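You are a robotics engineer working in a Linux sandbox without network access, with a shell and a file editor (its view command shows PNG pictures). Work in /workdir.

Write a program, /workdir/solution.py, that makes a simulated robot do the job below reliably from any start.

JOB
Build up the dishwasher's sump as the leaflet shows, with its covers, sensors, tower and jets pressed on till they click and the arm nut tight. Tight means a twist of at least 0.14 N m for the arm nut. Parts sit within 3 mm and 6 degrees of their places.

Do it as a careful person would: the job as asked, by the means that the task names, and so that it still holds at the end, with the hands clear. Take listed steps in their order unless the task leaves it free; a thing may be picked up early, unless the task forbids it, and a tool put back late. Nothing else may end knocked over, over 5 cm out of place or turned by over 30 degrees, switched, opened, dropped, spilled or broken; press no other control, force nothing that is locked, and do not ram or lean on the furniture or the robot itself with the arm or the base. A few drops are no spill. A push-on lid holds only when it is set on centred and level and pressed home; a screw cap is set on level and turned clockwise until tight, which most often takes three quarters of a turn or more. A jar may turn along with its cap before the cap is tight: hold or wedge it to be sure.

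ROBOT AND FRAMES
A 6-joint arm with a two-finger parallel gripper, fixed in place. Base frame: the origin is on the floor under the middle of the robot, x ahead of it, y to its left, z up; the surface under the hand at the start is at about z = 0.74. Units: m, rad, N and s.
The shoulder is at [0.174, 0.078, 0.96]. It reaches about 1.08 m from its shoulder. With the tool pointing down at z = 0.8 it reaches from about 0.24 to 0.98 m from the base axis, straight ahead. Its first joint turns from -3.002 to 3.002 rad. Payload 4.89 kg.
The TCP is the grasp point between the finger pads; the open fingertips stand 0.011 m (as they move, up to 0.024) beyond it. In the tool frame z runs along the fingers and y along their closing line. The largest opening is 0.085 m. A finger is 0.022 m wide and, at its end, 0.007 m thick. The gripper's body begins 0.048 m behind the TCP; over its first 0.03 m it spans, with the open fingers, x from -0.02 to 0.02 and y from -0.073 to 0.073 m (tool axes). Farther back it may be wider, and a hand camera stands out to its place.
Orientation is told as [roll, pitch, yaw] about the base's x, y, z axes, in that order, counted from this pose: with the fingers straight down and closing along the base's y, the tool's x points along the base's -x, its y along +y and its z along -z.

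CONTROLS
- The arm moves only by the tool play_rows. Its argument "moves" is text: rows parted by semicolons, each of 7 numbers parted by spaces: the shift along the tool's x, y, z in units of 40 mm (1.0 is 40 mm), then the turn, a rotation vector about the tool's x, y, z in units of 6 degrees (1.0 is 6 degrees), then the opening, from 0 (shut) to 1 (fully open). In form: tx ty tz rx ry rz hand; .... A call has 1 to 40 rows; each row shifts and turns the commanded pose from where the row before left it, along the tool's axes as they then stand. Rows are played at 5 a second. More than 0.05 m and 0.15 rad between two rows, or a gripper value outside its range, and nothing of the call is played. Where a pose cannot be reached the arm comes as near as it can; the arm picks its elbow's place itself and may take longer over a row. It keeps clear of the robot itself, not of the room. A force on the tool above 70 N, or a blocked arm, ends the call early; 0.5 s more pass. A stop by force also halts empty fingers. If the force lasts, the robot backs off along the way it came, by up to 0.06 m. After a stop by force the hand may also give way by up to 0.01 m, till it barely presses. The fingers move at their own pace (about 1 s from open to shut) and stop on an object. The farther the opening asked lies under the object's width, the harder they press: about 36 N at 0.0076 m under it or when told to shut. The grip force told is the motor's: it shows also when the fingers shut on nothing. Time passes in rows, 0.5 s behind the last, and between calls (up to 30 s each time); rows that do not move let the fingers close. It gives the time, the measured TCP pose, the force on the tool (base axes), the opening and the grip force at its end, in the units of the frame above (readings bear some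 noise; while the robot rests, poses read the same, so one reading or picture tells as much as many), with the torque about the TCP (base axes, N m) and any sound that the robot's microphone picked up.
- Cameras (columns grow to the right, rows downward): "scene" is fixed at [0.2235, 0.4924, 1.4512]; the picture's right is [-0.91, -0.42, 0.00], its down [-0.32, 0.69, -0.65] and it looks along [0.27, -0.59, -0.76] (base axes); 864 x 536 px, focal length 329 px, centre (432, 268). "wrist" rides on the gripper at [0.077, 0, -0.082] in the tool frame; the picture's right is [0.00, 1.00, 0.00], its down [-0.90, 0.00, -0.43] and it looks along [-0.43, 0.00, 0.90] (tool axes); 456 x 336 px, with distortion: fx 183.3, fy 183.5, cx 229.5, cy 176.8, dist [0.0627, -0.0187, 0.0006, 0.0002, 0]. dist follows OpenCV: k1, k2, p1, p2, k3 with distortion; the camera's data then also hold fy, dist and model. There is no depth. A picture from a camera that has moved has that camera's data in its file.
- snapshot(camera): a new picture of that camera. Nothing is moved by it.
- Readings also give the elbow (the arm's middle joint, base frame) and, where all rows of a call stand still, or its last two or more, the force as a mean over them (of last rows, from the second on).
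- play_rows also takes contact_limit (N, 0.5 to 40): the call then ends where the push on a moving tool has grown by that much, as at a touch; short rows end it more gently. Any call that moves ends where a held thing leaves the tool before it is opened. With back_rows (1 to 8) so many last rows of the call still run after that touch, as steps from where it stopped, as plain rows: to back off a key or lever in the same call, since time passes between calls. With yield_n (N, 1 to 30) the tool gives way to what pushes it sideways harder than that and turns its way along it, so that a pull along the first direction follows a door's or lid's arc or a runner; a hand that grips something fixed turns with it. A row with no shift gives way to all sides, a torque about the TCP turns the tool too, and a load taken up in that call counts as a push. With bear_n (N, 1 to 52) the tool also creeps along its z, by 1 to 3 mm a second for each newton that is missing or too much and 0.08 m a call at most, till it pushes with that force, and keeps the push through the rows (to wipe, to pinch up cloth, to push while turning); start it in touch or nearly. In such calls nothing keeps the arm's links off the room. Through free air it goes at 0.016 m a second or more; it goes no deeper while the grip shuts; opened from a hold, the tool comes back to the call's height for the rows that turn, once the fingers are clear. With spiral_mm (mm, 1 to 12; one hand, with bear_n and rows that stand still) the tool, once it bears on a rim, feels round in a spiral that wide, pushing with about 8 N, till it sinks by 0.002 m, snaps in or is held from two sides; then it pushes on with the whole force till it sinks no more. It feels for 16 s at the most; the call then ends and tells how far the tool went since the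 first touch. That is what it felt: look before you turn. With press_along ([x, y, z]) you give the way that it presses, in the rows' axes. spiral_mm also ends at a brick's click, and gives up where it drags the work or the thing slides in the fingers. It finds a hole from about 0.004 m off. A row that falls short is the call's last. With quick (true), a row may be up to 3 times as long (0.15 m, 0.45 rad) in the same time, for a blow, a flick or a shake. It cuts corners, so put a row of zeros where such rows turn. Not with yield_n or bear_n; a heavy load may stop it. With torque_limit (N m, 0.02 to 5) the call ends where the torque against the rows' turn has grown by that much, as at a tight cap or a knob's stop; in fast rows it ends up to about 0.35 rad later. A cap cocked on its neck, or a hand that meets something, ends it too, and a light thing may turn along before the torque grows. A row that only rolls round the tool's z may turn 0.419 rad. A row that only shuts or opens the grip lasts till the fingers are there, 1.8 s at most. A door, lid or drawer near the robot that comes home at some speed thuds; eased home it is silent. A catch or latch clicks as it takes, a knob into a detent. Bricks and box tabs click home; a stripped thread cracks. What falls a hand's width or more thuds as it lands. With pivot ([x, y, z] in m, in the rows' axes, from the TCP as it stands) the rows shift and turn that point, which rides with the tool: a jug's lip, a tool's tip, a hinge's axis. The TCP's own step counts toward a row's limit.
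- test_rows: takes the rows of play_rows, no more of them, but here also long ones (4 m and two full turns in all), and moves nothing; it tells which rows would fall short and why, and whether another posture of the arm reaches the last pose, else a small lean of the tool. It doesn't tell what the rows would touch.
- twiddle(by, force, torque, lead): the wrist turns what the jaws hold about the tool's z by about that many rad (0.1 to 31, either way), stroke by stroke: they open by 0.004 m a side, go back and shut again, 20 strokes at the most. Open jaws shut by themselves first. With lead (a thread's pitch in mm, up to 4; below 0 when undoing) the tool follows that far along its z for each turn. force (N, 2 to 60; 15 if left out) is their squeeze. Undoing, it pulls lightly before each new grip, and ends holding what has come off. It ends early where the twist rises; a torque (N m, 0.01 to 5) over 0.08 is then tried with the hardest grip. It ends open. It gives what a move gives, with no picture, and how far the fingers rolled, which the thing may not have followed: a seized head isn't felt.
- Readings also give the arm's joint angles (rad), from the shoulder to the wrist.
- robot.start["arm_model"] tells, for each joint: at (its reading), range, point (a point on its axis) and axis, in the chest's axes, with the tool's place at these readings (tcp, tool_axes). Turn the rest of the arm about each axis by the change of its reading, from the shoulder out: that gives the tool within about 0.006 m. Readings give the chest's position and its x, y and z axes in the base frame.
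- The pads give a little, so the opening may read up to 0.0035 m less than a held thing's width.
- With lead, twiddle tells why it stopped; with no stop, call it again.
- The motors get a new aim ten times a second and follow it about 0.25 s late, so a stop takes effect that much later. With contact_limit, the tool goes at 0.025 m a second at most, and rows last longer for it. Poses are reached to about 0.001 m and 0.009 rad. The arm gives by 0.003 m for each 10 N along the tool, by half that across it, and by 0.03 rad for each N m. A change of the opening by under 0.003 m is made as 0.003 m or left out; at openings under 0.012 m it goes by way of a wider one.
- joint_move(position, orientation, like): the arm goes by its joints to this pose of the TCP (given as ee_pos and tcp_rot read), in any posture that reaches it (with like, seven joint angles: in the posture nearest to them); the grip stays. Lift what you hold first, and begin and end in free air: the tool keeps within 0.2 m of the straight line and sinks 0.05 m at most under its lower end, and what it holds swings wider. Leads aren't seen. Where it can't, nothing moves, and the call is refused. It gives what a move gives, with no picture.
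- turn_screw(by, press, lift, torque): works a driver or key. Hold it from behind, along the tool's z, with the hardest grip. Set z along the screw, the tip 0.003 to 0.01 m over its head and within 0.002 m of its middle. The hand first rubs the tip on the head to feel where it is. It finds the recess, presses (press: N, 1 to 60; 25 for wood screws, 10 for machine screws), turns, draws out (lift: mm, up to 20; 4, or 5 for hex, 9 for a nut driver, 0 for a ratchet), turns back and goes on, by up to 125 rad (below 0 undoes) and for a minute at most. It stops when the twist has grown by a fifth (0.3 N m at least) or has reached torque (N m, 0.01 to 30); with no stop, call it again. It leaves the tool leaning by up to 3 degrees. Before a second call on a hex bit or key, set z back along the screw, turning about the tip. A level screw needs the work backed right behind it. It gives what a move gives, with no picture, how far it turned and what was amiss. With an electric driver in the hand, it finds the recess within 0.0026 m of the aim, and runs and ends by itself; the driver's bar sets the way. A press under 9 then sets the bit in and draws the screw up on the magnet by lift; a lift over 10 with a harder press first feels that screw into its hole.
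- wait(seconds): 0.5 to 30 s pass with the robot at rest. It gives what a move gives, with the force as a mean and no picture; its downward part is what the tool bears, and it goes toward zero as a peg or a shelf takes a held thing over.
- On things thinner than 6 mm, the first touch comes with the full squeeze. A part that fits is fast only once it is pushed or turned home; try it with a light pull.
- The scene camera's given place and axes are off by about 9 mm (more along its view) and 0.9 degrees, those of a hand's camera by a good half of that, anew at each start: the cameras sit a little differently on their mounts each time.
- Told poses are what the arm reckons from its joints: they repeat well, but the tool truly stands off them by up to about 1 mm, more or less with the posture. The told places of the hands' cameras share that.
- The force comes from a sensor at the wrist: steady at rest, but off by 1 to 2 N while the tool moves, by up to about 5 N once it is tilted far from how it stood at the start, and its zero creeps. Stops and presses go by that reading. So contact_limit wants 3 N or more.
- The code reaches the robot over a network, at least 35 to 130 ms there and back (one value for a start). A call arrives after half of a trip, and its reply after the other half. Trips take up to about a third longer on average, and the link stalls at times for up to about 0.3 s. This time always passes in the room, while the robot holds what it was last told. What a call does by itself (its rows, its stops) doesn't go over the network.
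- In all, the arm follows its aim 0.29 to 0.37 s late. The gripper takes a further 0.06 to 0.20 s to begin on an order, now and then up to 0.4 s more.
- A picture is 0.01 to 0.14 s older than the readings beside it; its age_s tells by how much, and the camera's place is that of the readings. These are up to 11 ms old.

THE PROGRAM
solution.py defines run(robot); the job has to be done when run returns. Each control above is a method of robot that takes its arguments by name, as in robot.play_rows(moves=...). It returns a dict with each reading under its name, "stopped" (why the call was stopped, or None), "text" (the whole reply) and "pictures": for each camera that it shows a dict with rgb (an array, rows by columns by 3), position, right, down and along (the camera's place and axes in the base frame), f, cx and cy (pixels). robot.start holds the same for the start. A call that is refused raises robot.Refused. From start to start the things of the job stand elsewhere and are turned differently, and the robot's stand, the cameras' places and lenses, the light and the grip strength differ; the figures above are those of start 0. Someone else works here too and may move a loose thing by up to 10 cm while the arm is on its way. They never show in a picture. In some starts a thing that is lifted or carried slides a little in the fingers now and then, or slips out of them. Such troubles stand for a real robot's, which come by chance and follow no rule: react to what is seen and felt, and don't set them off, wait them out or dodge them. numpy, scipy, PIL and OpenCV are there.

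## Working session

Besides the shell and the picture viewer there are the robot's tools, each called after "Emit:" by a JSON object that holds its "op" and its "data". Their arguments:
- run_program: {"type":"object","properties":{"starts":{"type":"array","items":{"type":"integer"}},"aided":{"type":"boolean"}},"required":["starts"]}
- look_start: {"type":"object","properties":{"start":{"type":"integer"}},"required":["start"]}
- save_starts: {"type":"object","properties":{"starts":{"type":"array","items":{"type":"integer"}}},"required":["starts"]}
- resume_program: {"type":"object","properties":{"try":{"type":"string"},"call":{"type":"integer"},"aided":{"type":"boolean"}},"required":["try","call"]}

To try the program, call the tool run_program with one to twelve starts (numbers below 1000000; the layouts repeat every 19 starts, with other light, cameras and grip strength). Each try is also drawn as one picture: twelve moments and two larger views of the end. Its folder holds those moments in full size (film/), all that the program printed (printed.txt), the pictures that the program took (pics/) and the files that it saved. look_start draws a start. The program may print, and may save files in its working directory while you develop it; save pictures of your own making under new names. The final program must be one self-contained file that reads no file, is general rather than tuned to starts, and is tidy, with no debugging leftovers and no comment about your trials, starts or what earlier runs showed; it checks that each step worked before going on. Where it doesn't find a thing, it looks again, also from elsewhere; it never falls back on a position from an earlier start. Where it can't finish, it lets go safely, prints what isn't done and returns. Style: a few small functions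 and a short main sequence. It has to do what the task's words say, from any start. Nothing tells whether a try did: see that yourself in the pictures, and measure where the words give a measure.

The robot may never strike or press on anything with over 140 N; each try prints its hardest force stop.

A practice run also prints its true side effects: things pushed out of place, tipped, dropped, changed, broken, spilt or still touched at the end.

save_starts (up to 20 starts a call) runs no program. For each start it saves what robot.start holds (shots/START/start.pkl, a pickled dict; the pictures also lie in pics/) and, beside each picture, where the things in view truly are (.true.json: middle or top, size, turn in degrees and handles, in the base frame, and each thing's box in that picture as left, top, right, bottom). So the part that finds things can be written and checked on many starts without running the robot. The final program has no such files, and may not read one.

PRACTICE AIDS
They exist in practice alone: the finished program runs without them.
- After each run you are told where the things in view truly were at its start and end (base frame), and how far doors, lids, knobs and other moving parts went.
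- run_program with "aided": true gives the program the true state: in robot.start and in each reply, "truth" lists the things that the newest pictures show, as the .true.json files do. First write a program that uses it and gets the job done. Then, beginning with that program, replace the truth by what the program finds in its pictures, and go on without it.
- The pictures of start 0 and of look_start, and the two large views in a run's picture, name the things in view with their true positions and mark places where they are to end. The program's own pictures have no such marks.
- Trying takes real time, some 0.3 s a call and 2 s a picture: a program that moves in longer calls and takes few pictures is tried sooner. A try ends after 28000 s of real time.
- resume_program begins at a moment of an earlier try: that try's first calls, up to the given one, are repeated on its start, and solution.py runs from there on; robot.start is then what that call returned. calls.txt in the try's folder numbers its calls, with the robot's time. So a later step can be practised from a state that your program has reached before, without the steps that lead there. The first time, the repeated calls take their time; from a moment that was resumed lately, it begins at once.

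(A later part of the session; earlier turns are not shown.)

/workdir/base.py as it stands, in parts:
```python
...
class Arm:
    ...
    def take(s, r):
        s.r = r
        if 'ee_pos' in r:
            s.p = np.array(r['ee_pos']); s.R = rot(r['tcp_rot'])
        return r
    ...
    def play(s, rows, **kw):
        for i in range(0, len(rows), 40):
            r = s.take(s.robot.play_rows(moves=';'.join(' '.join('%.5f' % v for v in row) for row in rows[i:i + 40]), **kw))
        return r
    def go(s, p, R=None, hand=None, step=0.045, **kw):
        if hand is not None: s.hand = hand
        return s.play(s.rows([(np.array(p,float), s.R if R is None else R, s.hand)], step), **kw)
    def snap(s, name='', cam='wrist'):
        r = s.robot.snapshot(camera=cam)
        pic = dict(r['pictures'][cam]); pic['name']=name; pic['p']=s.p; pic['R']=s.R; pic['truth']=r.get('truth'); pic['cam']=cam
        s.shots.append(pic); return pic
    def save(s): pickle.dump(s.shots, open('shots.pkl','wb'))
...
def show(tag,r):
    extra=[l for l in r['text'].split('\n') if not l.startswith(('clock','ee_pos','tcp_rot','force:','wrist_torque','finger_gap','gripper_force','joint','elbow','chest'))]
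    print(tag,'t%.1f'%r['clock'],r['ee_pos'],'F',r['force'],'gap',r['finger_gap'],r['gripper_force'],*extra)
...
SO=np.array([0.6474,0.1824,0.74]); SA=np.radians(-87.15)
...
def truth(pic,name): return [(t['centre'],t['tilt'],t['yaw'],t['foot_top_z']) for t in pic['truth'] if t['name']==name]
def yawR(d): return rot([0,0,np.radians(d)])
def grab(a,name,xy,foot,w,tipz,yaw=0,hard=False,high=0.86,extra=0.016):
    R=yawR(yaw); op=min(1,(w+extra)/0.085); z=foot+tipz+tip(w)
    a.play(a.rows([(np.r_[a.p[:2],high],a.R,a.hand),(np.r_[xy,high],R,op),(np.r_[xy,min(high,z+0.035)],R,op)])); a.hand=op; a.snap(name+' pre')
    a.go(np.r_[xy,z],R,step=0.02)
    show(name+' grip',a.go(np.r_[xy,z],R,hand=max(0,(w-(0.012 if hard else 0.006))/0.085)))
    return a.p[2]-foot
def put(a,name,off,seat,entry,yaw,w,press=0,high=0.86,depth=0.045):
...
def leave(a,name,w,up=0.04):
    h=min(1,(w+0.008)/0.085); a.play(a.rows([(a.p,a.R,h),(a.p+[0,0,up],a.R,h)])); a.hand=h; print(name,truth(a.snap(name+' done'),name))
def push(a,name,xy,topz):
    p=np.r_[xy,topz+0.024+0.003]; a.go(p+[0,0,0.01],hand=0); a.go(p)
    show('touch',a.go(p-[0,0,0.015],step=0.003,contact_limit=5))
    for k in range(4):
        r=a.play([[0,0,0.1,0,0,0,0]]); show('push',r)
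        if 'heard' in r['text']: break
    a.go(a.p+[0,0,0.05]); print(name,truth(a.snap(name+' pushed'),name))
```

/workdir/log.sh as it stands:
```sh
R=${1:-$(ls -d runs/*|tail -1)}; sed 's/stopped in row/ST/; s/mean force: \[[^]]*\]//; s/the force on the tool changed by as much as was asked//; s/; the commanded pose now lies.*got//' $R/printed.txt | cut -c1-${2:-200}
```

Emit:
{"op": "resume_program", "data": {"try": "runs/006_start0", "call": 105, "aided": true}}

```text
start 0: the program ran to its end; ended at 240 s after 62 calls; force stops 0; side effects: none; picture: runs/009_start0/film.png
truly, at the start (base frame, m): dishwasher sump middle [0.648, 0.182, 0.767], turned -87.0 degrees; check valve middle [0.612, -0.233, 0.757], turned 26.0 degrees; drain rotor middle [0.73, -0.028, 0.758], turned -90.0 degrees; flood float middle [0.664, -0.013, 0.754], turned 49.0 degrees; diverter gear middle [0.824, -0.283, 0.744], turned 13.0 degrees; diverter disc middle [0.818, -0.145, 0.751], turned -90.0 degrees; fine filter middle [0.671, 0.481, 0.768], turned -109.0 degrees; flat screen middle [0.805, 0.44, 0.758], turned -90.0 degrees; coarse filter middle [0.685, 0.398, 0.766], turned -90.0 degrees; arm bearing middle [0.59, 0.519, 0.747], turned 93.0 degrees; short spray arm middle [0.71, 0.568, 0.755], turned 0.0 degrees; valve cap middle [0.767, -0.32, 0.75], turned -39.0 degrees; drain cover middle [0.727, -0.111, 0.754], turned 169.0 degrees; float stop middle [0.668, -0.299, 0.747], turned 151.0 degrees; soil sensor middle [0.708, -0.231, 0.757], turned -3.0 degrees; heat probe middle [0.72, -0.19, 0.751], turned 80.0 degrees
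truly, at the end (base frame, m): dishwasher sump middle [0.647, 0.182, 0.767], turned -87.0 degrees; check valve middle [0.612, -0.233, 0.757], turned 25.0 degrees; drain rotor middle [0.73, -0.028, 0.758], turned -90.0 degrees; flood float middle [0.664, -0.013, 0.754], turned 49.0 degrees; fine filter middle [0.643, 0.259, 0.785], turned -106.0 degrees; flat screen middle [0.644, 0.225, 0.801], turned -87.0 degrees; coarse filter middle [0.643, 0.258, 0.805], turned -87.0 degrees; short spray arm middle [0.646, 0.182, 0.845], turned -88.0 degrees; valve cap middle [0.767, -0.32, 0.75], turned -39.0 degrees; drain cover middle [0.727, -0.111, 0.754], turned 169.0 degrees; soil sensor middle [0.576, 0.173, 0.775], turned 87.0 degrees; heat probe middle [0.721, -0.188, 0.751], turned 53.0 degrees; spray tower middle [0.646, 0.182, 0.816], turned -87.0 degrees; arm nut middle [0.646, 0.182, 0.861], turned -12.0 degrees; end jet middle [0.606, -0.074, 0.75], turned -115.0 degrees; end jet middle [0.651, 0.061, 0.855], turned -93.0 degrees
97 35.8
   yaw 108.0 [0.08, -0.08, 0.05] wall 659
fine t204.6 [0.6463, 0.1823, 0.8828] F [-3.3, -1.8, 0.5] gap 0.0297 35.5
   yaw 105.0 [0.04, 0.0, 0.05] wall 671
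fine t205.5 [0.6463, 0.1823, 0.8828] F [-3.5, -1.8, 0.4] gap 0.0297 36.1
   yaw 102.0 [0.04, -0.02, 0.06] wall 683
fine t206.4 [0.6462, 0.1823, 0.8828] F [0.0, -0.1, 0.8] gap 0.0297 36.1
   yaw 99.0 [-0.08, 0.19, 0.05] wall 692
fine t207.2 [0.6462, 0.1823, 0.8827] F [-3.2, -1.7, 1.4] gap 0.0297 35.6
   yaw 96.0 [-0.05, 0.15, 0.04] wall 702
arm nut [([0.646, 0.182, 0.861], 0, -13.0, [0.853, 0.868])]
[([0.646, 0.181, 0.845], 0, -87.0, [0.834, 0.856])] [([0.646, 0.182, 0.816], 0, -87.0, [0.772, 0.86])] [([0.647, 0.182, 0.767], 0, -87.0, [0.74, 0.795])]
end jet grip t217.8 [0.5902, -0.1145, 0.7714] F [-0.5, -0.8, 0.8] gap 0.0147 35.8
over t221.1 [0.6526, 0.0565, 0.8868] F [-0.4, -0.1, 0.5] gap 0.0147 35.5
down t223.2 [0.6527, 0.0582, 0.8683] F [0.0, 0.7, 2.0] gap 0.0147 35.8 stopped in row 7: the force on the tool changed by as much as was asked; the commanded pose now lies on the row's line, as far along as the tool got
foot at 100.9
press t224.1 [0.6527, 0.0583, 0.8671] F [-0.7, 3.4, 6.5] gap 0.0147 35.5
foot at 99.7
press t225.1 [0.6535, 0.0583, 0.8662] F [-1.7, 1.9, 13.3] gap 0.0147 35.6
foot at 98.8
press t225.9 [0.6533, 0.0598, 0.8599] F [-1.7, 5.1, 9.6] gap 0.015 36.3
foot at 92.5
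press t226.8 [0.6533, 0.0596, 0.8589] F [-1.7, 7.8, 14.8] gap 0.015 35.2
foot at 91.5
press t227.7 [0.6537, 0.0596, 0.8576] F [-2.5, 8.2, 21.5] gap 0.015 35.7
foot at 90.2
press t228.5 [0.6546, 0.0596, 0.8568] F [-2.6, 7.8, 27.4] gap 0.015 35.9
foot at 89.4
press t229.4 [0.6546, 0.06, 0.8542] F [-2.4, 7.3, 30.3] gap 0.015 35.8
foot at 86.8
end jet [([0.606, -0.074, 0.75], 0, -115.0, [0.744, 0.757]), ([0.651, 0.06, 0.856], 0, -92.0, [0.849, 0.862])]
touch t236.3 [0.6528, 0.0568, 0.8711] F [-0.8, -0.2, 3.0] gap 0.0 28.2
push t237.1 [0.6529, 0.0569, 0.8695] F [-0.3, -1.8, 8.3] gap 0.0 28.6
push t238.0 [0.6534, 0.0567, 0.8682] F [-0.6, -1.3, 14.8] gap 0.0 27.9
push t238.9 [0.6537, 0.057, 0.8666] F [-1.2, -1.4, 19.1] gap 0.0 25.8 heard: snap
end jet [([0.606, -0.074, 0.75], 0, -115.0, [0.744, 0.757]), ([0.651, 0.061, 0.855], 0, -93.0, [0.848, 0.861])]
[('dishwasher sump', [0.647, 0.182, 0.767], 0, -87.0), ('short spray arm', [0.646, 0.182, 0.845], 0, -88.0), ('spray tower', [0.646, 0.182, 0.816], 0, -87.0), ('end jet', [0.606, -0.074, 0.75], 0, -115.0), ('end jet', [0.651, 0.061, 0.855], 0, -93.0)]
wall 931.0518655776978
```

```bash
cd /workdir; sh log.sh | head -48
```

```text
s1 t150.3 [0.6464, 0.1824, 0.8859] F [-1.3, -0.6, 4.9] gap 0.0297 35.6
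   yaw -161.0 [0.01, -0.04, 0.05] wall 53
s2 t158.0 [0.6466, 0.1825, 0.8845] F [-0.3, -0.8, 0.3] gap 0.0297 36.0
   yaw -161.0 [0.06, -0.1, 0.06] wall 143
s3 t165.3 [0.6461, 0.1824, 0.8843] F [-4.3, -2.0, 1.5] gap 0.0297 35.9
   yaw -91.0 [0.05, 0.01, 0.04] wall 222
slow t166.4 [0.646, 0.1824, 0.8842] F [-3.0, -1.5, 0.5] gap 0.0297 35.8
   yaw -114.0 [0.05, -0.01, 0.02] wall 242
slow t167.5 [0.6461, 0.1825, 0.8841] F [-4.8, -2.2, 1.4] gap 0.0297 35.8
   yaw -137.0 [0.1, -0.02, 0.04] wall 258
slow t168.6 [0.6461, 0.1825, 0.884] F [-4.5, -2.6, 0.8] gap 0.0297 36.1
   yaw -161.0 [0.1, 0.02, 0.05] wall 274
slow t174.9 [0.6463, 0.1822, 0.8848] F [-4.0, -1.9, -0.1] gap 0.0301 36.0
   yaw 73.0 [0.03, -0.08, 0.05] wall 327
slow t176.4 [0.6463, 0.1823, 0.8845] F [-3.7, -2.1, 0.1] gap 0.0301 36.0
   yaw 26.0 [0.07, -0.04, 0.05] wall 348
slow t177.8 [0.6463, 0.1823, 0.8844] F [-4.4, -2.0, 2.9] gap 0.0301 35.5
   yaw -21.0 [0.04, -0.05, 0.06] wall 369
slow t179.3 [0.6462, 0.1823, 0.8842] F [-4.5, -1.8, 3.4] gap 0.0301 35.8
   yaw -67.0 [0.03, -0.11, 0.06] wall 390
slow t180.7 [0.6462, 0.1824, 0.884] F [-4.3, -1.9, 3.6] gap 0.0301 35.7
   yaw -114.0 [0.07, -0.08, 0.05] wall 411
slow t182.2 [0.6459, 0.1824, 0.8836] F [-1.5, -0.5, 3.9] gap 0.0301 35.7
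   yaw -161.0 [0.06, -0.1, 0.06] wall 434
slow t187.9 [0.646, 0.1823, 0.8833] F [-0.5, -0.5, 0.0] gap 0.0297 35.7
   yaw 73.0 [0.04, -0.03, 0.03] wall 490
slow t190.2 [0.646, 0.1822, 0.8831] F [-0.4, -0.3, 0.0] gap 0.0297 35.5
   yaw 27.0 [0.03, -0.06, 0.06] wall 524
slow t191.7 [0.6462, 0.1822, 0.8825] F [-1.3, -0.8, -0.2] gap 0.0297 35.7
   yaw -21.0 [0.08, -0.16, 0.06] wall 545
slow t193.1 [0.6462, 0.1822, 0.8823] F [-3.7, -1.9, -0.2] gap 0.0297 35.8
   yaw -67.0 [0.06, -0.08, 0.06] wall 562
slow t194.6 [0.6462, 0.1822, 0.8821] F [-4.0, -1.9, 3.7] gap 0.0297 35.9
   yaw -114.0 [0.08, -0.07, 0.05] wall 580
slow t196.1 [0.6461, 0.1824, 0.8822] F [-1.2, -0.6, 2.9] gap 0.0297 36.2
   yaw -161.0 [0.08, -0.09, 0.06] wall 598
fine t201.2 [0.6463, 0.1823, 0.8828] F [-3.6, -2.0, 0.7] gap 0.0297 35.8
   yaw 117.0 [0.04, -0.02, 0.03] wall 631
fine t202.0 [0.6462, 0.1823, 0.8828] F [-0.9, -0.9, -0.1] gap 0.0297 35.3
   yaw 114.0 [0.1, -0.08, 0.05] wall 640
fine t202.9 [0.6462, 0.1823, 0.8828] F [0.1, -0.8, 0.5] gap 0.0297 35.9
   yaw 111.0 [0.11, 0.0, 0.04] wall 650
fine t203.8 [0.6462, 0.1823, 0.8828] F [-0.5, -0.6, 0.5] gap 0.0297 35.8
   yaw 108.0 [0.08, -0.08, 0.05] wall 659
fine t204.6 [0.6463, 0.1823, 0.8828] F [-3.3, -1.8, 0.5] gap 0.0297 35.5
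   yaw 105.0 [0.04, 0.0, 0.05] wall 671
fine t205.5 [0.6463, 0.1823, 0.8828] F [-3.5, -1.8, 0.4] gap 0.0297 36.1
   yaw 102.0 [0.04, -0.02, 0.06] wall 683
```

```bash
cd /workdir; cat base.py > solution.py; cat >> solution.py <<'E'
def run(robot):
    import sys; sys.stdout=open('log.txt','w',buffering=1)
    a = Arm(robot); t0=time.time(); a.hand=h=(0.030-0.012)/0.085
    def T(tag,r): show(tag,r); print('   yaw',np.degrees(r['tcp_rot'][2]).round(),r['wrist_torque'],'wall',round(time.time()-t0))
    T('s1',a.play([[0,0,0,0,0,3.9,h]]*6,bear_n=4,torque_limit=0.15))
    for i in range(2):
        r=a.take(robot.twiddle(by=31,force=30,torque=0.2,lead=2)); T('tw',r)
        pic=a.snap('tw'); print(truth(pic,'arm nut'),truth(pic,'short spray arm'),truth(pic,'spray tower'))
        if truth(pic,'arm nut')[0][3][0]<0.8535: break
    T('close',a.play([[0,0,0,0,0,0,h]]))
    for i in range(10):
        r=a.play([[0,0,0,0,0,0.5,h]]); T('fine',r)
        if abs(r['wrist_torque'][2])>0.24: break
    leave(a,'arm nut',0.030); pic=a.shots[-1]; print(truth(pic,'short spray arm'),truth(pic,'spray tower'),truth(pic,'dishwasher sump'))
    arm=truth(pic,'short spray arm')[0]; ang=np.radians(arm[2])
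    a.go(a.p,yawR(np.degrees(a.r['tcp_rot'][2])/2)); a.go(a.p,yawR(0))
    for xy,sg in (((0.590,-0.115),1),):
        n='end jet'; off=grab(a,n,xy,0.744,0.015,0.003,high=0.91)
        q=np.array(arm[0])+sg*0.124*np.array([np.cos(ang),np.sin(ang),0]); s=Rot.from_euler('z',-SA).apply(q-SO)*1000
        ok=put(a,n,off,s[:2],116,0,0.015,high=0.90); leave(a,n,0.015)
        push(a,n,q[:2],0.861)
        print([(t['name'],t['centre'],t['tilt'],t['yaw']) for t in a.shots[-1]['truth'] if t['name'] in ('end jet','short spray arm','spray tower','dishwasher sump')])
    print('wall',time.time()-t0)
    a.save()
E
sed -i 's#\$R/printed.txt#$R/log.txt#' log.sh
```

```text
(no output)
```

Emit:
{"op": "resume_program", "data": {"try": "runs/006_start0", "call": 105, "aided": true}}

```text
start 0: the program ran to its end; ended at 314 s after 30 calls; force stops 0; side effects: none; picture: runs/010_start0/film.png
truly, at the start (base frame, m): dishwasher sump middle [0.648, 0.182, 0.767], turned -87.0 degrees; check valve middle [0.612, -0.233, 0.757], turned 26.0 degrees; drain rotor middle [0.73, -0.028, 0.758], turned -90.0 degrees; flood float middle [0.664, -0.013, 0.754], turned 49.0 degrees; diverter gear middle [0.824, -0.283, 0.744], turned 13.0 degrees; diverter disc middle [0.818, -0.145, 0.751], turned -90.0 degrees; fine filter middle [0.671, 0.481, 0.768], turned -109.0 degrees; flat screen middle [0.805, 0.44, 0.758], turned -90.0 degrees; coarse filter middle [0.685, 0.398, 0.766], turned -90.0 degrees; arm bearing middle [0.59, 0.519, 0.747], turned 93.0 degrees; short spray arm middle [0.71, 0.568, 0.755], turned 0.0 degrees; valve cap middle [0.767, -0.32, 0.75], turned -39.0 degrees; drain cover middle [0.727, -0.111, 0.754], turned 169.0 degrees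; float stop middle [0.668, -0.299, 0.747], turned 151.0 degrees; soil sensor middle [0.708, -0.231, 0.757], turned -3.0 degrees; heat probe middle [0.72, -0.19, 0.751], turned 80.0 degrees
truly, at the end (base frame, m): dishwasher sump middle [0.647, 0.182, 0.767], turned -87.0 degrees; check valve middle [0.612, -0.233, 0.757], turned 25.0 degrees; drain rotor middle [0.73, -0.028, 0.758], turned -90.0 degrees; flood float middle [0.664, -0.013, 0.754], turned 49.0 degrees; fine filter middle [0.643, 0.259, 0.785], turned -106.0 degrees; flat screen middle [0.644, 0.225, 0.801], turned -87.0 degrees; coarse filter middle [0.643, 0.258, 0.805], turned -87.0 degrees; short spray arm middle [0.646, 0.182, 0.845], turned -87.0 degrees; valve cap middle [0.767, -0.32, 0.75], turned -39.0 degrees; drain cover middle [0.727, -0.111, 0.754], turned 169.0 degrees; soil sensor middle [0.576, 0.173, 0.775], turned 87.0 degrees; heat probe middle [0.721, -0.188, 0.751], turned 53.0 degrees; spray tower middle [0.646, 0.182, 0.816], turned -88.0 degrees; arm nut middle [0.646, 0.182, 0.858], turned -126.0 degrees; end jet middle [0.606, -0.074, 0.75], turned -115.0 degrees; end jet middle [0.65, 0.05, 0.855], turned -13.0 degrees
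```

```bash
cd /workdir; sh log.sh "" 400| head -58
```

```text
s1 t148.9 [0.6462, 0.1826, 0.8866] F [-4.4, -1.7, 2.7] gap 0.0297 35.6
   yaw -20.0 [0.05, 0.04, 0.06] wall 29
tw t214.6 [0.6463, 0.1827, 0.8834] F [-0.1, -0.7, -0.2] gap 0.0448 0.0  fingers rolled: 17.977 strokes: 7
   yaw -151.0 [0.09, -0.01, 0.02] wall 547
[([0.646, 0.182, 0.862], 0, -67.0, [0.855, 0.87])] [([0.646, 0.181, 0.845], 0, -87.0, [0.834, 0.856])] [([0.646, 0.182, 0.816], 0, -87.0, [0.772, 0.86])]
tw t287.2 [0.6464, 0.1825, 0.8796] F [-0.3, -0.3, 0.1] gap 0.0448 0.0  fingers rolled: 13.422 strokes: 7 stopped: the twist at the wrist rose to the torque asked for
   yaw 28.0 [0.03, -0.04, 0.02] wall 1069
[([0.646, 0.182, 0.858], 0, -124.0, [0.851, 0.866])] [([0.646, 0.181, 0.845], 0, -87.0, [0.834, 0.856])] [([0.646, 0.182, 0.816], 0, -87.0, [0.772, 0.86])]
close t288.5 [0.6463, 0.1826, 0.8797] F [-0.6, 0.0, 0.0] gap 0.0301 35.6 
   yaw 28.0 [0.0, -0.07, 0.02] wall 1081
fine t289.4 [0.6463, 0.1826, 0.8797] F [-0.2, -0.4, 0.4] gap 0.0301 35.8
   yaw 25.0 [0.06, -0.02, 0.26] wall 1091
arm nut [([0.646, 0.182, 0.858], 0, -126.0, [0.851, 0.866])]
[([0.646, 0.181, 0.845], 0, -88.0, [0.834, 0.856])] [([0.646, 0.182, 0.816], 0, -88.0, [0.772, 0.86])] [([0.647, 0.182, 0.767], 0, -87.0, [0.74, 0.795])]
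end jet grip t298.3 [0.5905, -0.1157, 0.7712] F [0.1, -0.3, 0.5] gap 0.0147 19.5
over t301.6 [0.6503, 0.0562, 0.8866] F [-0.6, -0.3, 0.2] gap 0.0147 19.9
down t303.3 [0.6505, 0.0563, 0.8778] F [0.0, -0.4, 2.3] gap 0.0147 19.8 ST 5: 
foot at 110.6
end jet [([0.606, -0.074, 0.75], 0, -115.0, [0.744, 0.757]), ([0.648, 0.05, 0.855], 90, -14.0, [0.846, 0.864])]
touch t308.8 [0.6507, 0.0576, 0.8807] F [-0.9, 0.4, 1.9] gap 0.0 27.4 ST 5: 
push t309.7 [0.6514, 0.0577, 0.8789] F [-1.1, -0.1, 7.9] gap 0.0 27.3
push t310.5 [0.6512, 0.0576, 0.878] F [-0.9, 1.2, 12.9] gap 0.0 27.3
push t311.4 [0.6517, 0.0573, 0.8767] F [-1.6, 1.4, 19.8] gap 0.0 27.5
push t312.4 [0.6527, 0.0574, 0.8759] F [-1.7, 1.6, 27.0] gap 0.0 27.5
end jet [([0.606, -0.074, 0.75], 0, -115.0, [0.744, 0.757]), ([0.65, 0.05, 0.855], 90, -13.0, [0.846, 0.864])]
[('dishwasher sump', [0.647, 0.182, 0.767], 0, -87.0), ('short spray arm', [0.646, 0.182, 0.845], 0, -87.0), ('spray tower', [0.646, 0.182, 0.816], 0, -88.0), ('end jet', [0.606, -0.074, 0.75], 0, -115.0), ('end jet', [0.65, 0.05, 0.855], 90, -13.0)]
wall 1239.6536693572998
```

```bash
cd /workdir; ls; ls runs; cat base.py; cat lib.py; cat log.sh
```

```text
base.py
lib.py
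log.sh
pics
runs
shots
solution.py
start0
tmp
002_start1
003_start0
004_start0
005_start0
006_start0
007_start0
008_start1
008_start6
008_start7
008_start9
009_start0
010_start0
import numpy as np, cv2, pickle, time
from scipy.spatial.transform import Rotation as Rot
DOWN = np.diag([-1.0, 1.0, -1.0])
def rot(rpy): return Rot.from_euler('xyz', rpy).as_matrix() @ DOWN
class Arm:
    def __init__(s, robot):
        s.robot = robot; s.take(robot.start); s.hand = 1.0; s.shots=[]
    def take(s, r):
        s.r = r
        if 'ee_pos' in r:
            s.p = np.array(r['ee_pos']); s.R = rot(r['tcp_rot'])
        return r
    def rows(s, way, step=0.045, turn=0.14):
        p, R, out = s.p, s.R, []
        for q, Q, h in way:
            w = Rot.from_matrix(R.T @ Q).as_rotvec()
            n = int(max(1, np.ceil(np.linalg.norm(q - p) / step), np.ceil(np.linalg.norm(w) / turn)))
            d = (np.array(q) - p) / n
            for i in range(n):
                out.append(list(R.T @ d / 0.04) + list(np.degrees(w / n) / 6) + [h])
                R = R @ Rot.from_rotvec(w / n).as_matrix()
            p = np.array(q)
        return out
    def play(s, rows, **kw):
        for i in range(0, len(rows), 40):
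            r = s.take(s.robot.play_rows(moves=';'.join(' '.join('%.5f' % v for v in row) for row in rows[i:i + 40]), **kw))
        return r
    def go(s, p, R=None, hand=None, step=0.045, **kw):
        if hand is not None: s.hand = hand
        return s.play(s.rows([(np.array(p,float), s.R if R is None else R, s.hand)], step), **kw)
    def snap(s, name='', cam='wrist'):
        r = s.robot.snapshot(camera=cam)
        pic = dict(r['pictures'][cam]); pic['name']=name; pic['p']=s.p; pic['R']=s.R; pic['truth']=r.get('truth'); pic['cam']=cam
        s.shots.append(pic); return pic
    def save(s): pickle.dump(s.shots, open('shots.pkl','wb'))
CAM = np.array([0.077, 0, -0.082])
import os
def show(tag,r):
    extra=[l for l in r['text'].split('\n') if not l.startswith(('clock','ee_pos','tcp_rot','force:','wrist_torque','finger_gap','gripper_force','joint','elbow','chest'))]
    print(tag,'t%.1f'%r['clock'],r['ee_pos'],'F',r['force'],'gap',r['finger_gap'],r['gripper_force'],*extra)
def tip(w): return np.interp(w,[0,0.02,0.04,0.06,0.085],[0.024,0.0241,0.0224,0.0187,0.011])
SO=np.array([0.6474,0.1824,0.74]); SA=np.radians(-87.15)
def SP(x,y,z): return SO+Rot.from_euler('z',SA).apply(np.array([x,y,z])/1000)
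def truth(pic,name): return [(t['centre'],t['tilt'],t['yaw'],t['foot_top_z']) for t in pic['truth'] if t['name']==name]
def yawR(d): return rot([0,0,np.radians(d)])
def grab(a,name,xy,foot,w,tipz,yaw=0,hard=False,high=0.86,extra=0.016):
    R=yawR(yaw); op=min(1,(w+extra)/0.085); z=foot+tipz+tip(w)
    a.play(a.rows([(np.r_[a.p[:2],high],a.R,a.hand),(np.r_[xy,high],R,op),(np.r_[xy,min(high,z+0.035)],R,op)])); a.hand=op; a.snap(name+' pre')
    a.go(np.r_[xy,z],R,step=0.02)
    show(name+' grip',a.go(np.r_[xy,z],R,hand=max(0,(w-(0.012 if hard else 0.006))/0.085)))
    return a.p[2]-foot
def put(a,name,off,seat,entry,yaw,w,press=0,high=0.86,depth=0.045):
    R=yawR(yaw); p=SP(*seat,entry)+[0,0,off+0.003]; high=max(high,p[2]+0.003)
    a.play(a.rows([(np.r_[a.p[:2],high],a.R,a.hand),(np.r_[p[:2],high],R,a.hand),(p,R,a.hand)])); show('over',a.go(p,R)); a.snap(name+' over')
    show('down',a.go(p-[0,0,depth],R,step=0.004,contact_limit=5)); print('foot at',round((a.p[2]-off-0.74)*1000,1))
    if press:
        for k in range(press):
            r=a.play([[0,0,0.1,0,0,0,a.hand]]); show('press',r); print('foot at',round((a.p[2]-off-0.74)*1000,1))
            if 'heard' in r['text']: break
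        a.play([[0,0,-0.1*(k+0.5),0,0,0,a.hand]])
        return 'heard' in r['text']
    return True
def leave(a,name,w,up=0.04):
    h=min(1,(w+0.008)/0.085); a.play(a.rows([(a.p,a.R,h),(a.p+[0,0,up],a.R,h)])); a.hand=h; print(name,truth(a.snap(name+' done'),name))
def push(a,name,xy,topz):
    p=np.r_[xy,topz+0.024+0.003]; a.go(p+[0,0,0.01],hand=0); a.go(p)
    show('touch',a.go(p-[0,0,0.015],step=0.003,contact_limit=5))
    for k in range(4):
        r=a.play([[0,0,0.1,0,0,0,0]]); show('push',r)
        if 'heard' in r['text']: break
    a.go(a.p+[0,0,0.05]); print(name,truth(a.snap(name+' pushed'),name))
import numpy as np, cv2, pickle
def proj(pic,P):
    d=np.asarray(P,float)-pic['position']
    x=d@pic['right']; y=d@pic['down']; z=d@pic['along']
    z=np.maximum(z,1e-6); x=x/z; y=y/z
    if 'dist' in pic:
        k1,k2,p1,p2,k3=pic['dist']; r2=np.minimum(x*x+y*y,3); k=1+k1*r2+k2*r2*r2
        x,y=x*k+2*p1*x*y+p2*(r2+2*x*x), y*k+p1*(r2+2*y*y)+2*p2*x*y
    return np.stack([pic['f']*x+pic['cx'],pic.get('fy',pic['f'])*y+pic['cy']],-1)
def ortho(pic,o,ex,ey,w,h,res,interp=cv2.INTER_CUBIC):
    u,v=np.meshgrid(np.arange(int(w/res))*res-w/2,np.arange(int(h/res))*res-h/2)
    P=np.asarray(o)+u[...,None]*np.asarray(ex)+v[...,None]*np.asarray(ey)
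    m=proj(pic,P).astype(np.float32)
    return cv2.remap(np.ascontiguousarray(pic['rgb'][:,:,::-1]),m[...,0],m[...,1],interp)
def big(pic,k=2): return cv2.resize(pic['rgb'][:,:,::-1],None,fx=k,fy=k,interpolation=cv2.INTER_CUBIC)
def grid(ims,n):
    ims=list(ims)
    while len(ims)%n: ims.append(np.zeros_like(ims[0]))
    return np.vstack([np.hstack(ims[i:i+n]) for i in range(0,len(ims),n)])
from scipy.spatial.transform import Rotation as Rot
from scipy.optimize import least_squares
from scipy.ndimage import map_coordinates, gaussian_filter
def corrected(pic,c):
    A=np.array([pic['right'],pic['down'],pic['along']]).T
    q=dict(pic); q['position']=pic['position']+pic['R']@np.array(c[:3])
    A=pic['R']@Rot.from_rotvec(c[3:6]).as_matrix()@pic['R'].T@A
    q['right'],q['down'],q['along']=A.T
    if len(c)>6: q['f']=pic['f']*(1+c[6]); q['fy']=pic['fy']*(1+c[6])
    return q
def ring(x,y,z,r,n=48):
    t=np.arange(n)*2*np.pi/n
    return np.stack([x+r*np.cos(t),y+r*np.sin(t),z+0*t],1)
def bright(im,g=1.25): return (np.clip(im/255.*g,0,1)**0.8*255).astype(np.uint8)
def load0(run):
    S=pickle.load(open(f'runs/{run}/shots.pkl','rb')); c=np.load('tmp/c0.npy'); out=[]
    for p in S:
        if p['cam']=='wrist':
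            p=corrected(p,c); p['position']=p['position']-[0.001,0.0007,0.0]
        out.append(p)
    return out
def side(p,ctr,w=0.09,h=0.07,res=0.0002,z0=0.74,g=1.2):
    d=np.array([*ctr,0])-p['position']; d[2]=0; d/=np.linalg.norm(d); ex=np.array([d[1],-d[0],0])
    im=bright(ortho(p,[*ctr,z0+h/2-0.005],ex,[0,0,-1],w,h,res),g)
    for z in range(0,int(h*1000)-5,10):
        y=int((h-0.005-z/1000)/res); cv2.line(im,(0,y),(im.shape[1],y),(0,255,255),1); cv2.putText(im,str(z),(2,y-2),0,0.4,(0,255,255))
    for x in range(-40,41,10):
        X=int((w/2+x/1000)/res); cv2.line(im,(X,0),(X,12),(0,0,255),1)
    return im
def top(p,ctr,w=0.09,h=0.07,res=0.0002,g=1.0):
    im=bright(ortho(p,ctr,[0,1,0],[1,0,0],w,h,res),g)
    for k in range(-20,21):
        for j in range(-20,21):
            cv2.circle(im,(int((w/2+k*0.01)/res),int((h/2+j*0.01)/res)),2 if k==j==0 else 1,(0,0,255),-1)
    return im
R=${1:-$(ls -d runs/*|tail -1)}; sed 's/stopped in row/ST/; s/mean force: \[[^]]*\]//; s/the force on the tool changed by as much as was asked//; s/; the commanded pose now lies.*got//' $R/log.txt | cut -c1-${2:-200}
```

```bash
cd /workdir; cat tmp/sumpfit.py; cat solution.py | tail -80; ls tmp shots/0 runs/008_start1
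```

```text
import sys; sys.path.insert(0,'.')
from lib import *
np.set_printoptions(suppress=True,precision=2,linewidth=160)
S=pickle.load(open('runs/004_start0/shots.pkl','rb'))
for p in S[::2]: print(np.round(p['p'],2),1000*(p['position']-p['p']-p['R']@[0.077,0,-0.0813]))
mask=(np.max([p['rgb'].max(2) for p in S],0)>70).astype(np.uint8); mask=cv2.erode(mask,np.ones((7,7))); np.save('tmp/mask.npy',mask)
V=S[:15]
for p in V:
    p['g']=gaussian_filter(np.log(p['rgb'].astype(float).mean(2)+10),0.5)
a=np.radians(-87); Rs=Rot.from_euler('z',a).as_matrix(); o=np.array([0.648,0.182,0.74])
names=['well','hub','drain','valve','sensor','probe']
C=np.array([[-75,0,55,30,34],[0,0,42,28,32],[85,-48,40,16,19.5],[98,30,40,9,12.5],[0,-72,27,8,11.5],[-62,-72,27,4.5,7.5]],float)
def pts(C,i,k,dr=0): return o+ring(*C[i,:3],C[i,3+k]+dr)/1000@Rs.T
def match(C,c,rng):
    M=[]
    for vi,p in enumerate(V):
        q=corrected(p,c)
        for i in range(len(C)):
            # coarse shift by ridge template
            A=proj(q,pts(C,i,0));B=proj(q,pts(C,i,1)); mid=(A+B)/2; I=A+(A-mid)*1.0; O=B+(B-mid)*1.0
            if mid.min()<8 or mid[:,0].max()>447 or mid[:,1].max()>327 or mask[mid[:,1].astype(int),mid[:,0].astype(int)].min()==0: continue
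            sh=np.zeros(2)
            if rng:
                d=np.stack(np.meshgrid(*[np.arange(-rng,rng+.1,.5)]*2),-1).reshape(-1,1,2)
                f=lambda X: map_coordinates(p['g'],(X+d)[...,::-1].transpose(2,0,1),order=1,mode='nearest')
                sc=(np.clip(f(mid)-f(I),-.3,.3)+np.clip(f(mid)-f(O),-.3,.3)).mean(1); sh=d[sc.argmax(),0]
            n=(B-A); T=np.roll(mid,-1,0)-np.roll(mid,1,0); N=np.stack([T[:,1],-T[:,0]],1); N/=np.linalg.norm(N,axis=1)[:,None]; N*=np.sign((N*n).sum(1))[:,None]
            for k,X in enumerate((A+sh,B+sh)):
                t=np.arange(-2.5,2.51,.25)
                pr=map_coordinates(np.exp(p['g']),(X[:,None]+t[None,:,None]*N[:,None])[...,::-1].transpose(2,0,1),order=3,mode='nearest')
                g=(pr[:,4:]-pr[:,:-4])*(1-2*k); j=g.argmax(1); ok=(j>0)&(j<g.shape[1]-1)&(g.max(1)>4)
                M.append((vi,i,k,ok,X+t[2:-2][j][:,None]*N,N))
    return M
c=np.zeros(7)
def unpack(x): 
    C=x[7:7+30].reshape(6,5).copy(); return C,x[:7]/1000
def res(x,M):
    C,c=unpack(x); Q=[corrected(p,c) for p in V]
    r=[((proj(Q[vi],pts(C,i,k))-X)*N).sum(1)[ok] for vi,i,k,ok,X,N in M]
    return np.concatenate(r+[[(C[0,2]-55)*100],[x[6]*FP]])
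FP=100
x=np.r_[c,C.ravel()]
for rng in (9,5,2,0,0):
    C,c=unpack(x); M=match(C,c,rng)
    r=least_squares(res,x,args=(M,),loss='soft_l1',f_scale=0.4,max_nfev=12); x=r.x; print(rng,x[:7],np.median(np.abs(r.fun)))
print(unpack(x)[0]); np.save('tmp/c0.npy',x[:6]/1000)
FP=0; r=least_squares(res,x,args=(M,),loss='soft_l1',f_scale=0.4,max_nfev=12); print(r.x[:7],np.median(np.abs(r.fun)))
C,c=unpack(x)
for v in range(len(V)):
    def rv(d):
        q=corrected(V[v],c); return np.concatenate([((proj(q,pts(C,i,k)+d/1000)-X)*N).sum(1)[ok] for vi,i,k,ok,X,N in M if vi==v])
    r=least_squares(rv,np.zeros(3),loss='soft_l1',f_scale=0.4); print(v,r.x,np.median(np.abs(r.fun)).round(2),end=' | ')
            w = Rot.from_matrix(R.T @ Q).as_rotvec()
            n = int(max(1, np.ceil(np.linalg.norm(q - p) / step), np.ceil(np.linalg.norm(w) / turn)))
            d = (np.array(q) - p) / n
            for i in range(n):
                out.append(list(R.T @ d / 0.04) + list(np.degrees(w / n) / 6) + [h])
                R = R @ Rot.from_rotvec(w / n).as_matrix()
            p = np.array(q)
        return out
    def play(s, rows, **kw):
        for i in range(0, len(rows), 40):
            r = s.take(s.robot.play_rows(moves=';'.join(' '.join('%.5f' % v for v in row) for row in rows[i:i + 40]), **kw))
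        return r
    def go(s, p, R=None, hand=None, step=0.045, **kw):
        if hand is not None: s.hand = hand
        return s.play(s.rows([(np.array(p,float), s.R if R is None else R, s.hand)], step), **kw)
    def snap(s, name='', cam='wrist'):
        r = s.robot.snapshot(camera=cam)
        pic = dict(r['pictures'][cam]); pic['name']=name; pic['p']=s.p; pic['R']=s.R; pic['truth']=r.get('truth'); pic['cam']=cam
        s.shots.append(pic); return pic
    def save(s): pickle.dump(s.shots, open('shots.pkl','wb'))
CAM = np.array([0.077, 0, -0.082])
import os
def show(tag,r):
    extra=[l for l in r['text'].split('\n') if not l.startswith(('clock','ee_pos','tcp_rot','force:','wrist_torque','finger_gap','gripper_force','joint','elbow','chest'))]
    print(tag,'t%.1f'%r['clock'],r['ee_pos'],'F',r['force'],'gap',r['finger_gap'],r['gripper_force'],*extra)
def tip(w): return np.interp(w,[0,0.02,0.04,0.06,0.085],[0.024,0.0241,0.0224,0.0187,0.011])
SO=np.array([0.6474,0.1824,0.74]); SA=np.radians(-87.15)
def SP(x,y,z): return SO+Rot.from_euler('z',SA).apply(np.array([x,y,z])/1000)
def truth(pic,name): return [(t['centre'],t['tilt'],t['yaw'],t['foot_top_z']) for t in pic['truth'] if t['name']==name]
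def yawR(d): return rot([0,0,np.radians(d)])
def grab(a,name,xy,foot,w,tipz,yaw=0,hard=False,high=0.86,extra=0.016):
    R=yawR(yaw); op=min(1,(w+extra)/0.085); z=foot+tipz+tip(w)
    a.play(a.rows([(np.r_[a.p[:2],high],a.R,a.hand),(np.r_[xy,high],R,op),(np.r_[xy,min(high,z+0.035)],R,op)])); a.hand=op; a.snap(name+' pre')
    a.go(np.r_[xy,z],R,step=0.02)
    show(name+' grip',a.go(np.r_[xy,z],R,hand=max(0,(w-(0.012 if hard else 0.006))/0.085)))
    return a.p[2]-foot
def put(a,name,off,seat,entry,yaw,w,press=0,high=0.86,depth=0.045):
    R=yawR(yaw); p=SP(*seat,entry)+[0,0,off+0.003]; high=max(high,p[2]+0.003)
    a.play(a.rows([(np.r_[a.p[:2],high],a.R,a.hand),(np.r_[p[:2],high],R,a.hand),(p,R,a.hand)])); show('over',a.go(p,R)); a.snap(name+' over')
    show('down',a.go(p-[0,0,depth],R,step=0.004,contact_limit=5)); print('foot at',round((a.p[2]-off-0.74)*1000,1))
    if press:
        for k in range(press):
            r=a.play([[0,0,0.1,0,0,0,a.hand]]); show('press',r); print('foot at',round((a.p[2]-off-0.74)*1000,1))
            if 'heard' in r['text']: break
        a.play([[0,0,-0.1*(k+0.5),0,0,0,a.hand]])
        return 'heard' in r['text']
    return True
def leave(a,name,w,up=0.04):
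    h=min(1,(w+0.008)/0.085); a.play(a.rows([(a.p,a.R,h),(a.p+[0,0,up],a.R,h)])); a.hand=h; print(name,truth(a.snap(name+' done'),name))
def push(a,name,xy,topz):
    p=np.r_[xy,topz+0.024+0.003]; a.go(p+[0,0,0.01],hand=0); a.go(p)
    show('touch',a.go(p-[0,0,0.015],step=0.003,contact_limit=5))
    for k in range(4):
        r=a.play([[0,0,0.1,0,0,0,0]]); show('push',r)
        if 'heard' in r['text']: break
    a.go(a.p+[0,0,0.05]); print(name,truth(a.snap(name+' pushed'),name))
def run(robot):
    import sys; sys.stdout=open('log.txt','w',buffering=1)
    a = Arm(robot); t0=time.time(); a.hand=h=(0.030-0.012)/0.085
    def T(tag,r): show(tag,r); print('   yaw',np.degrees(r['tcp_rot'][2]).round(),r['wrist_torque'],'wall',round(time.time()-t0))
    T('s1',a.play([[0,0,0,0,0,3.9,h]]*6,bear_n=4,torque_limit=0.15))
    for i in range(2):
        r=a.take(robot.twiddle(by=31,force=30,torque=0.2,lead=2)); T('tw',r)
        pic=a.snap('tw'); print(truth(pic,'arm nut'),truth(pic,'short spray arm'),truth(pic,'spray tower'))
        if truth(pic,'arm nut')[0][3][0]<0.8535: break
    T('close',a.play([[0,0,0,0,0,0,h]]))
    for i in range(10):
        r=a.play([[0,0,0,0,0,0.5,h]]); T('fine',r)
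        if abs(r['wrist_torque'][2])>0.24: break
    leave(a,'arm nut',0.030); pic=a.shots[-1]; print(truth(pic,'short spray arm'),truth(pic,'spray tower'),truth(pic,'dishwasher sump'))
    arm=truth(pic,'short spray arm')[0]; ang=np.radians(arm[2])
    a.go(a.p,yawR(np.degrees(a.r['tcp_rot'][2])/2)); a.go(a.p,yawR(0))
    for xy,sg in (((0.590,-0.115),1),):
        n='end jet'; off=grab(a,n,xy,0.744,0.015,0.003,high=0.91)
        q=np.array(arm[0])+sg*0.124*np.array([np.cos(ang),np.sin(ang),0]); s=Rot.from_euler('z',-SA).apply(q-SO)*1000
        ok=put(a,n,off,s[:2],116,0,0.015,high=0.90); leave(a,n,0.015)
        push(a,n,q[:2],0.861)
        print([(t['name'],t['centre'],t['tilt'],t['yaw']) for t in a.shots[-1]['truth'] if t['name'] in ('end jet','short spray arm','spray tower','dishwasher sump')])
    print('wall',time.time()-t0)
    a.save()
runs/008_start1:
calls.txt
film
film.png
pics
printed.txt
shots.pkl
solution.py

shots/0:
pics
start.pkl

tmp:
a.jpg
a.py
all.jpg
b.jpg
b.py
c.py
c0.npy
d.py
e.py
l.png
leaf.jpg
mask.npy
sumpfit.py
top.jpg
```

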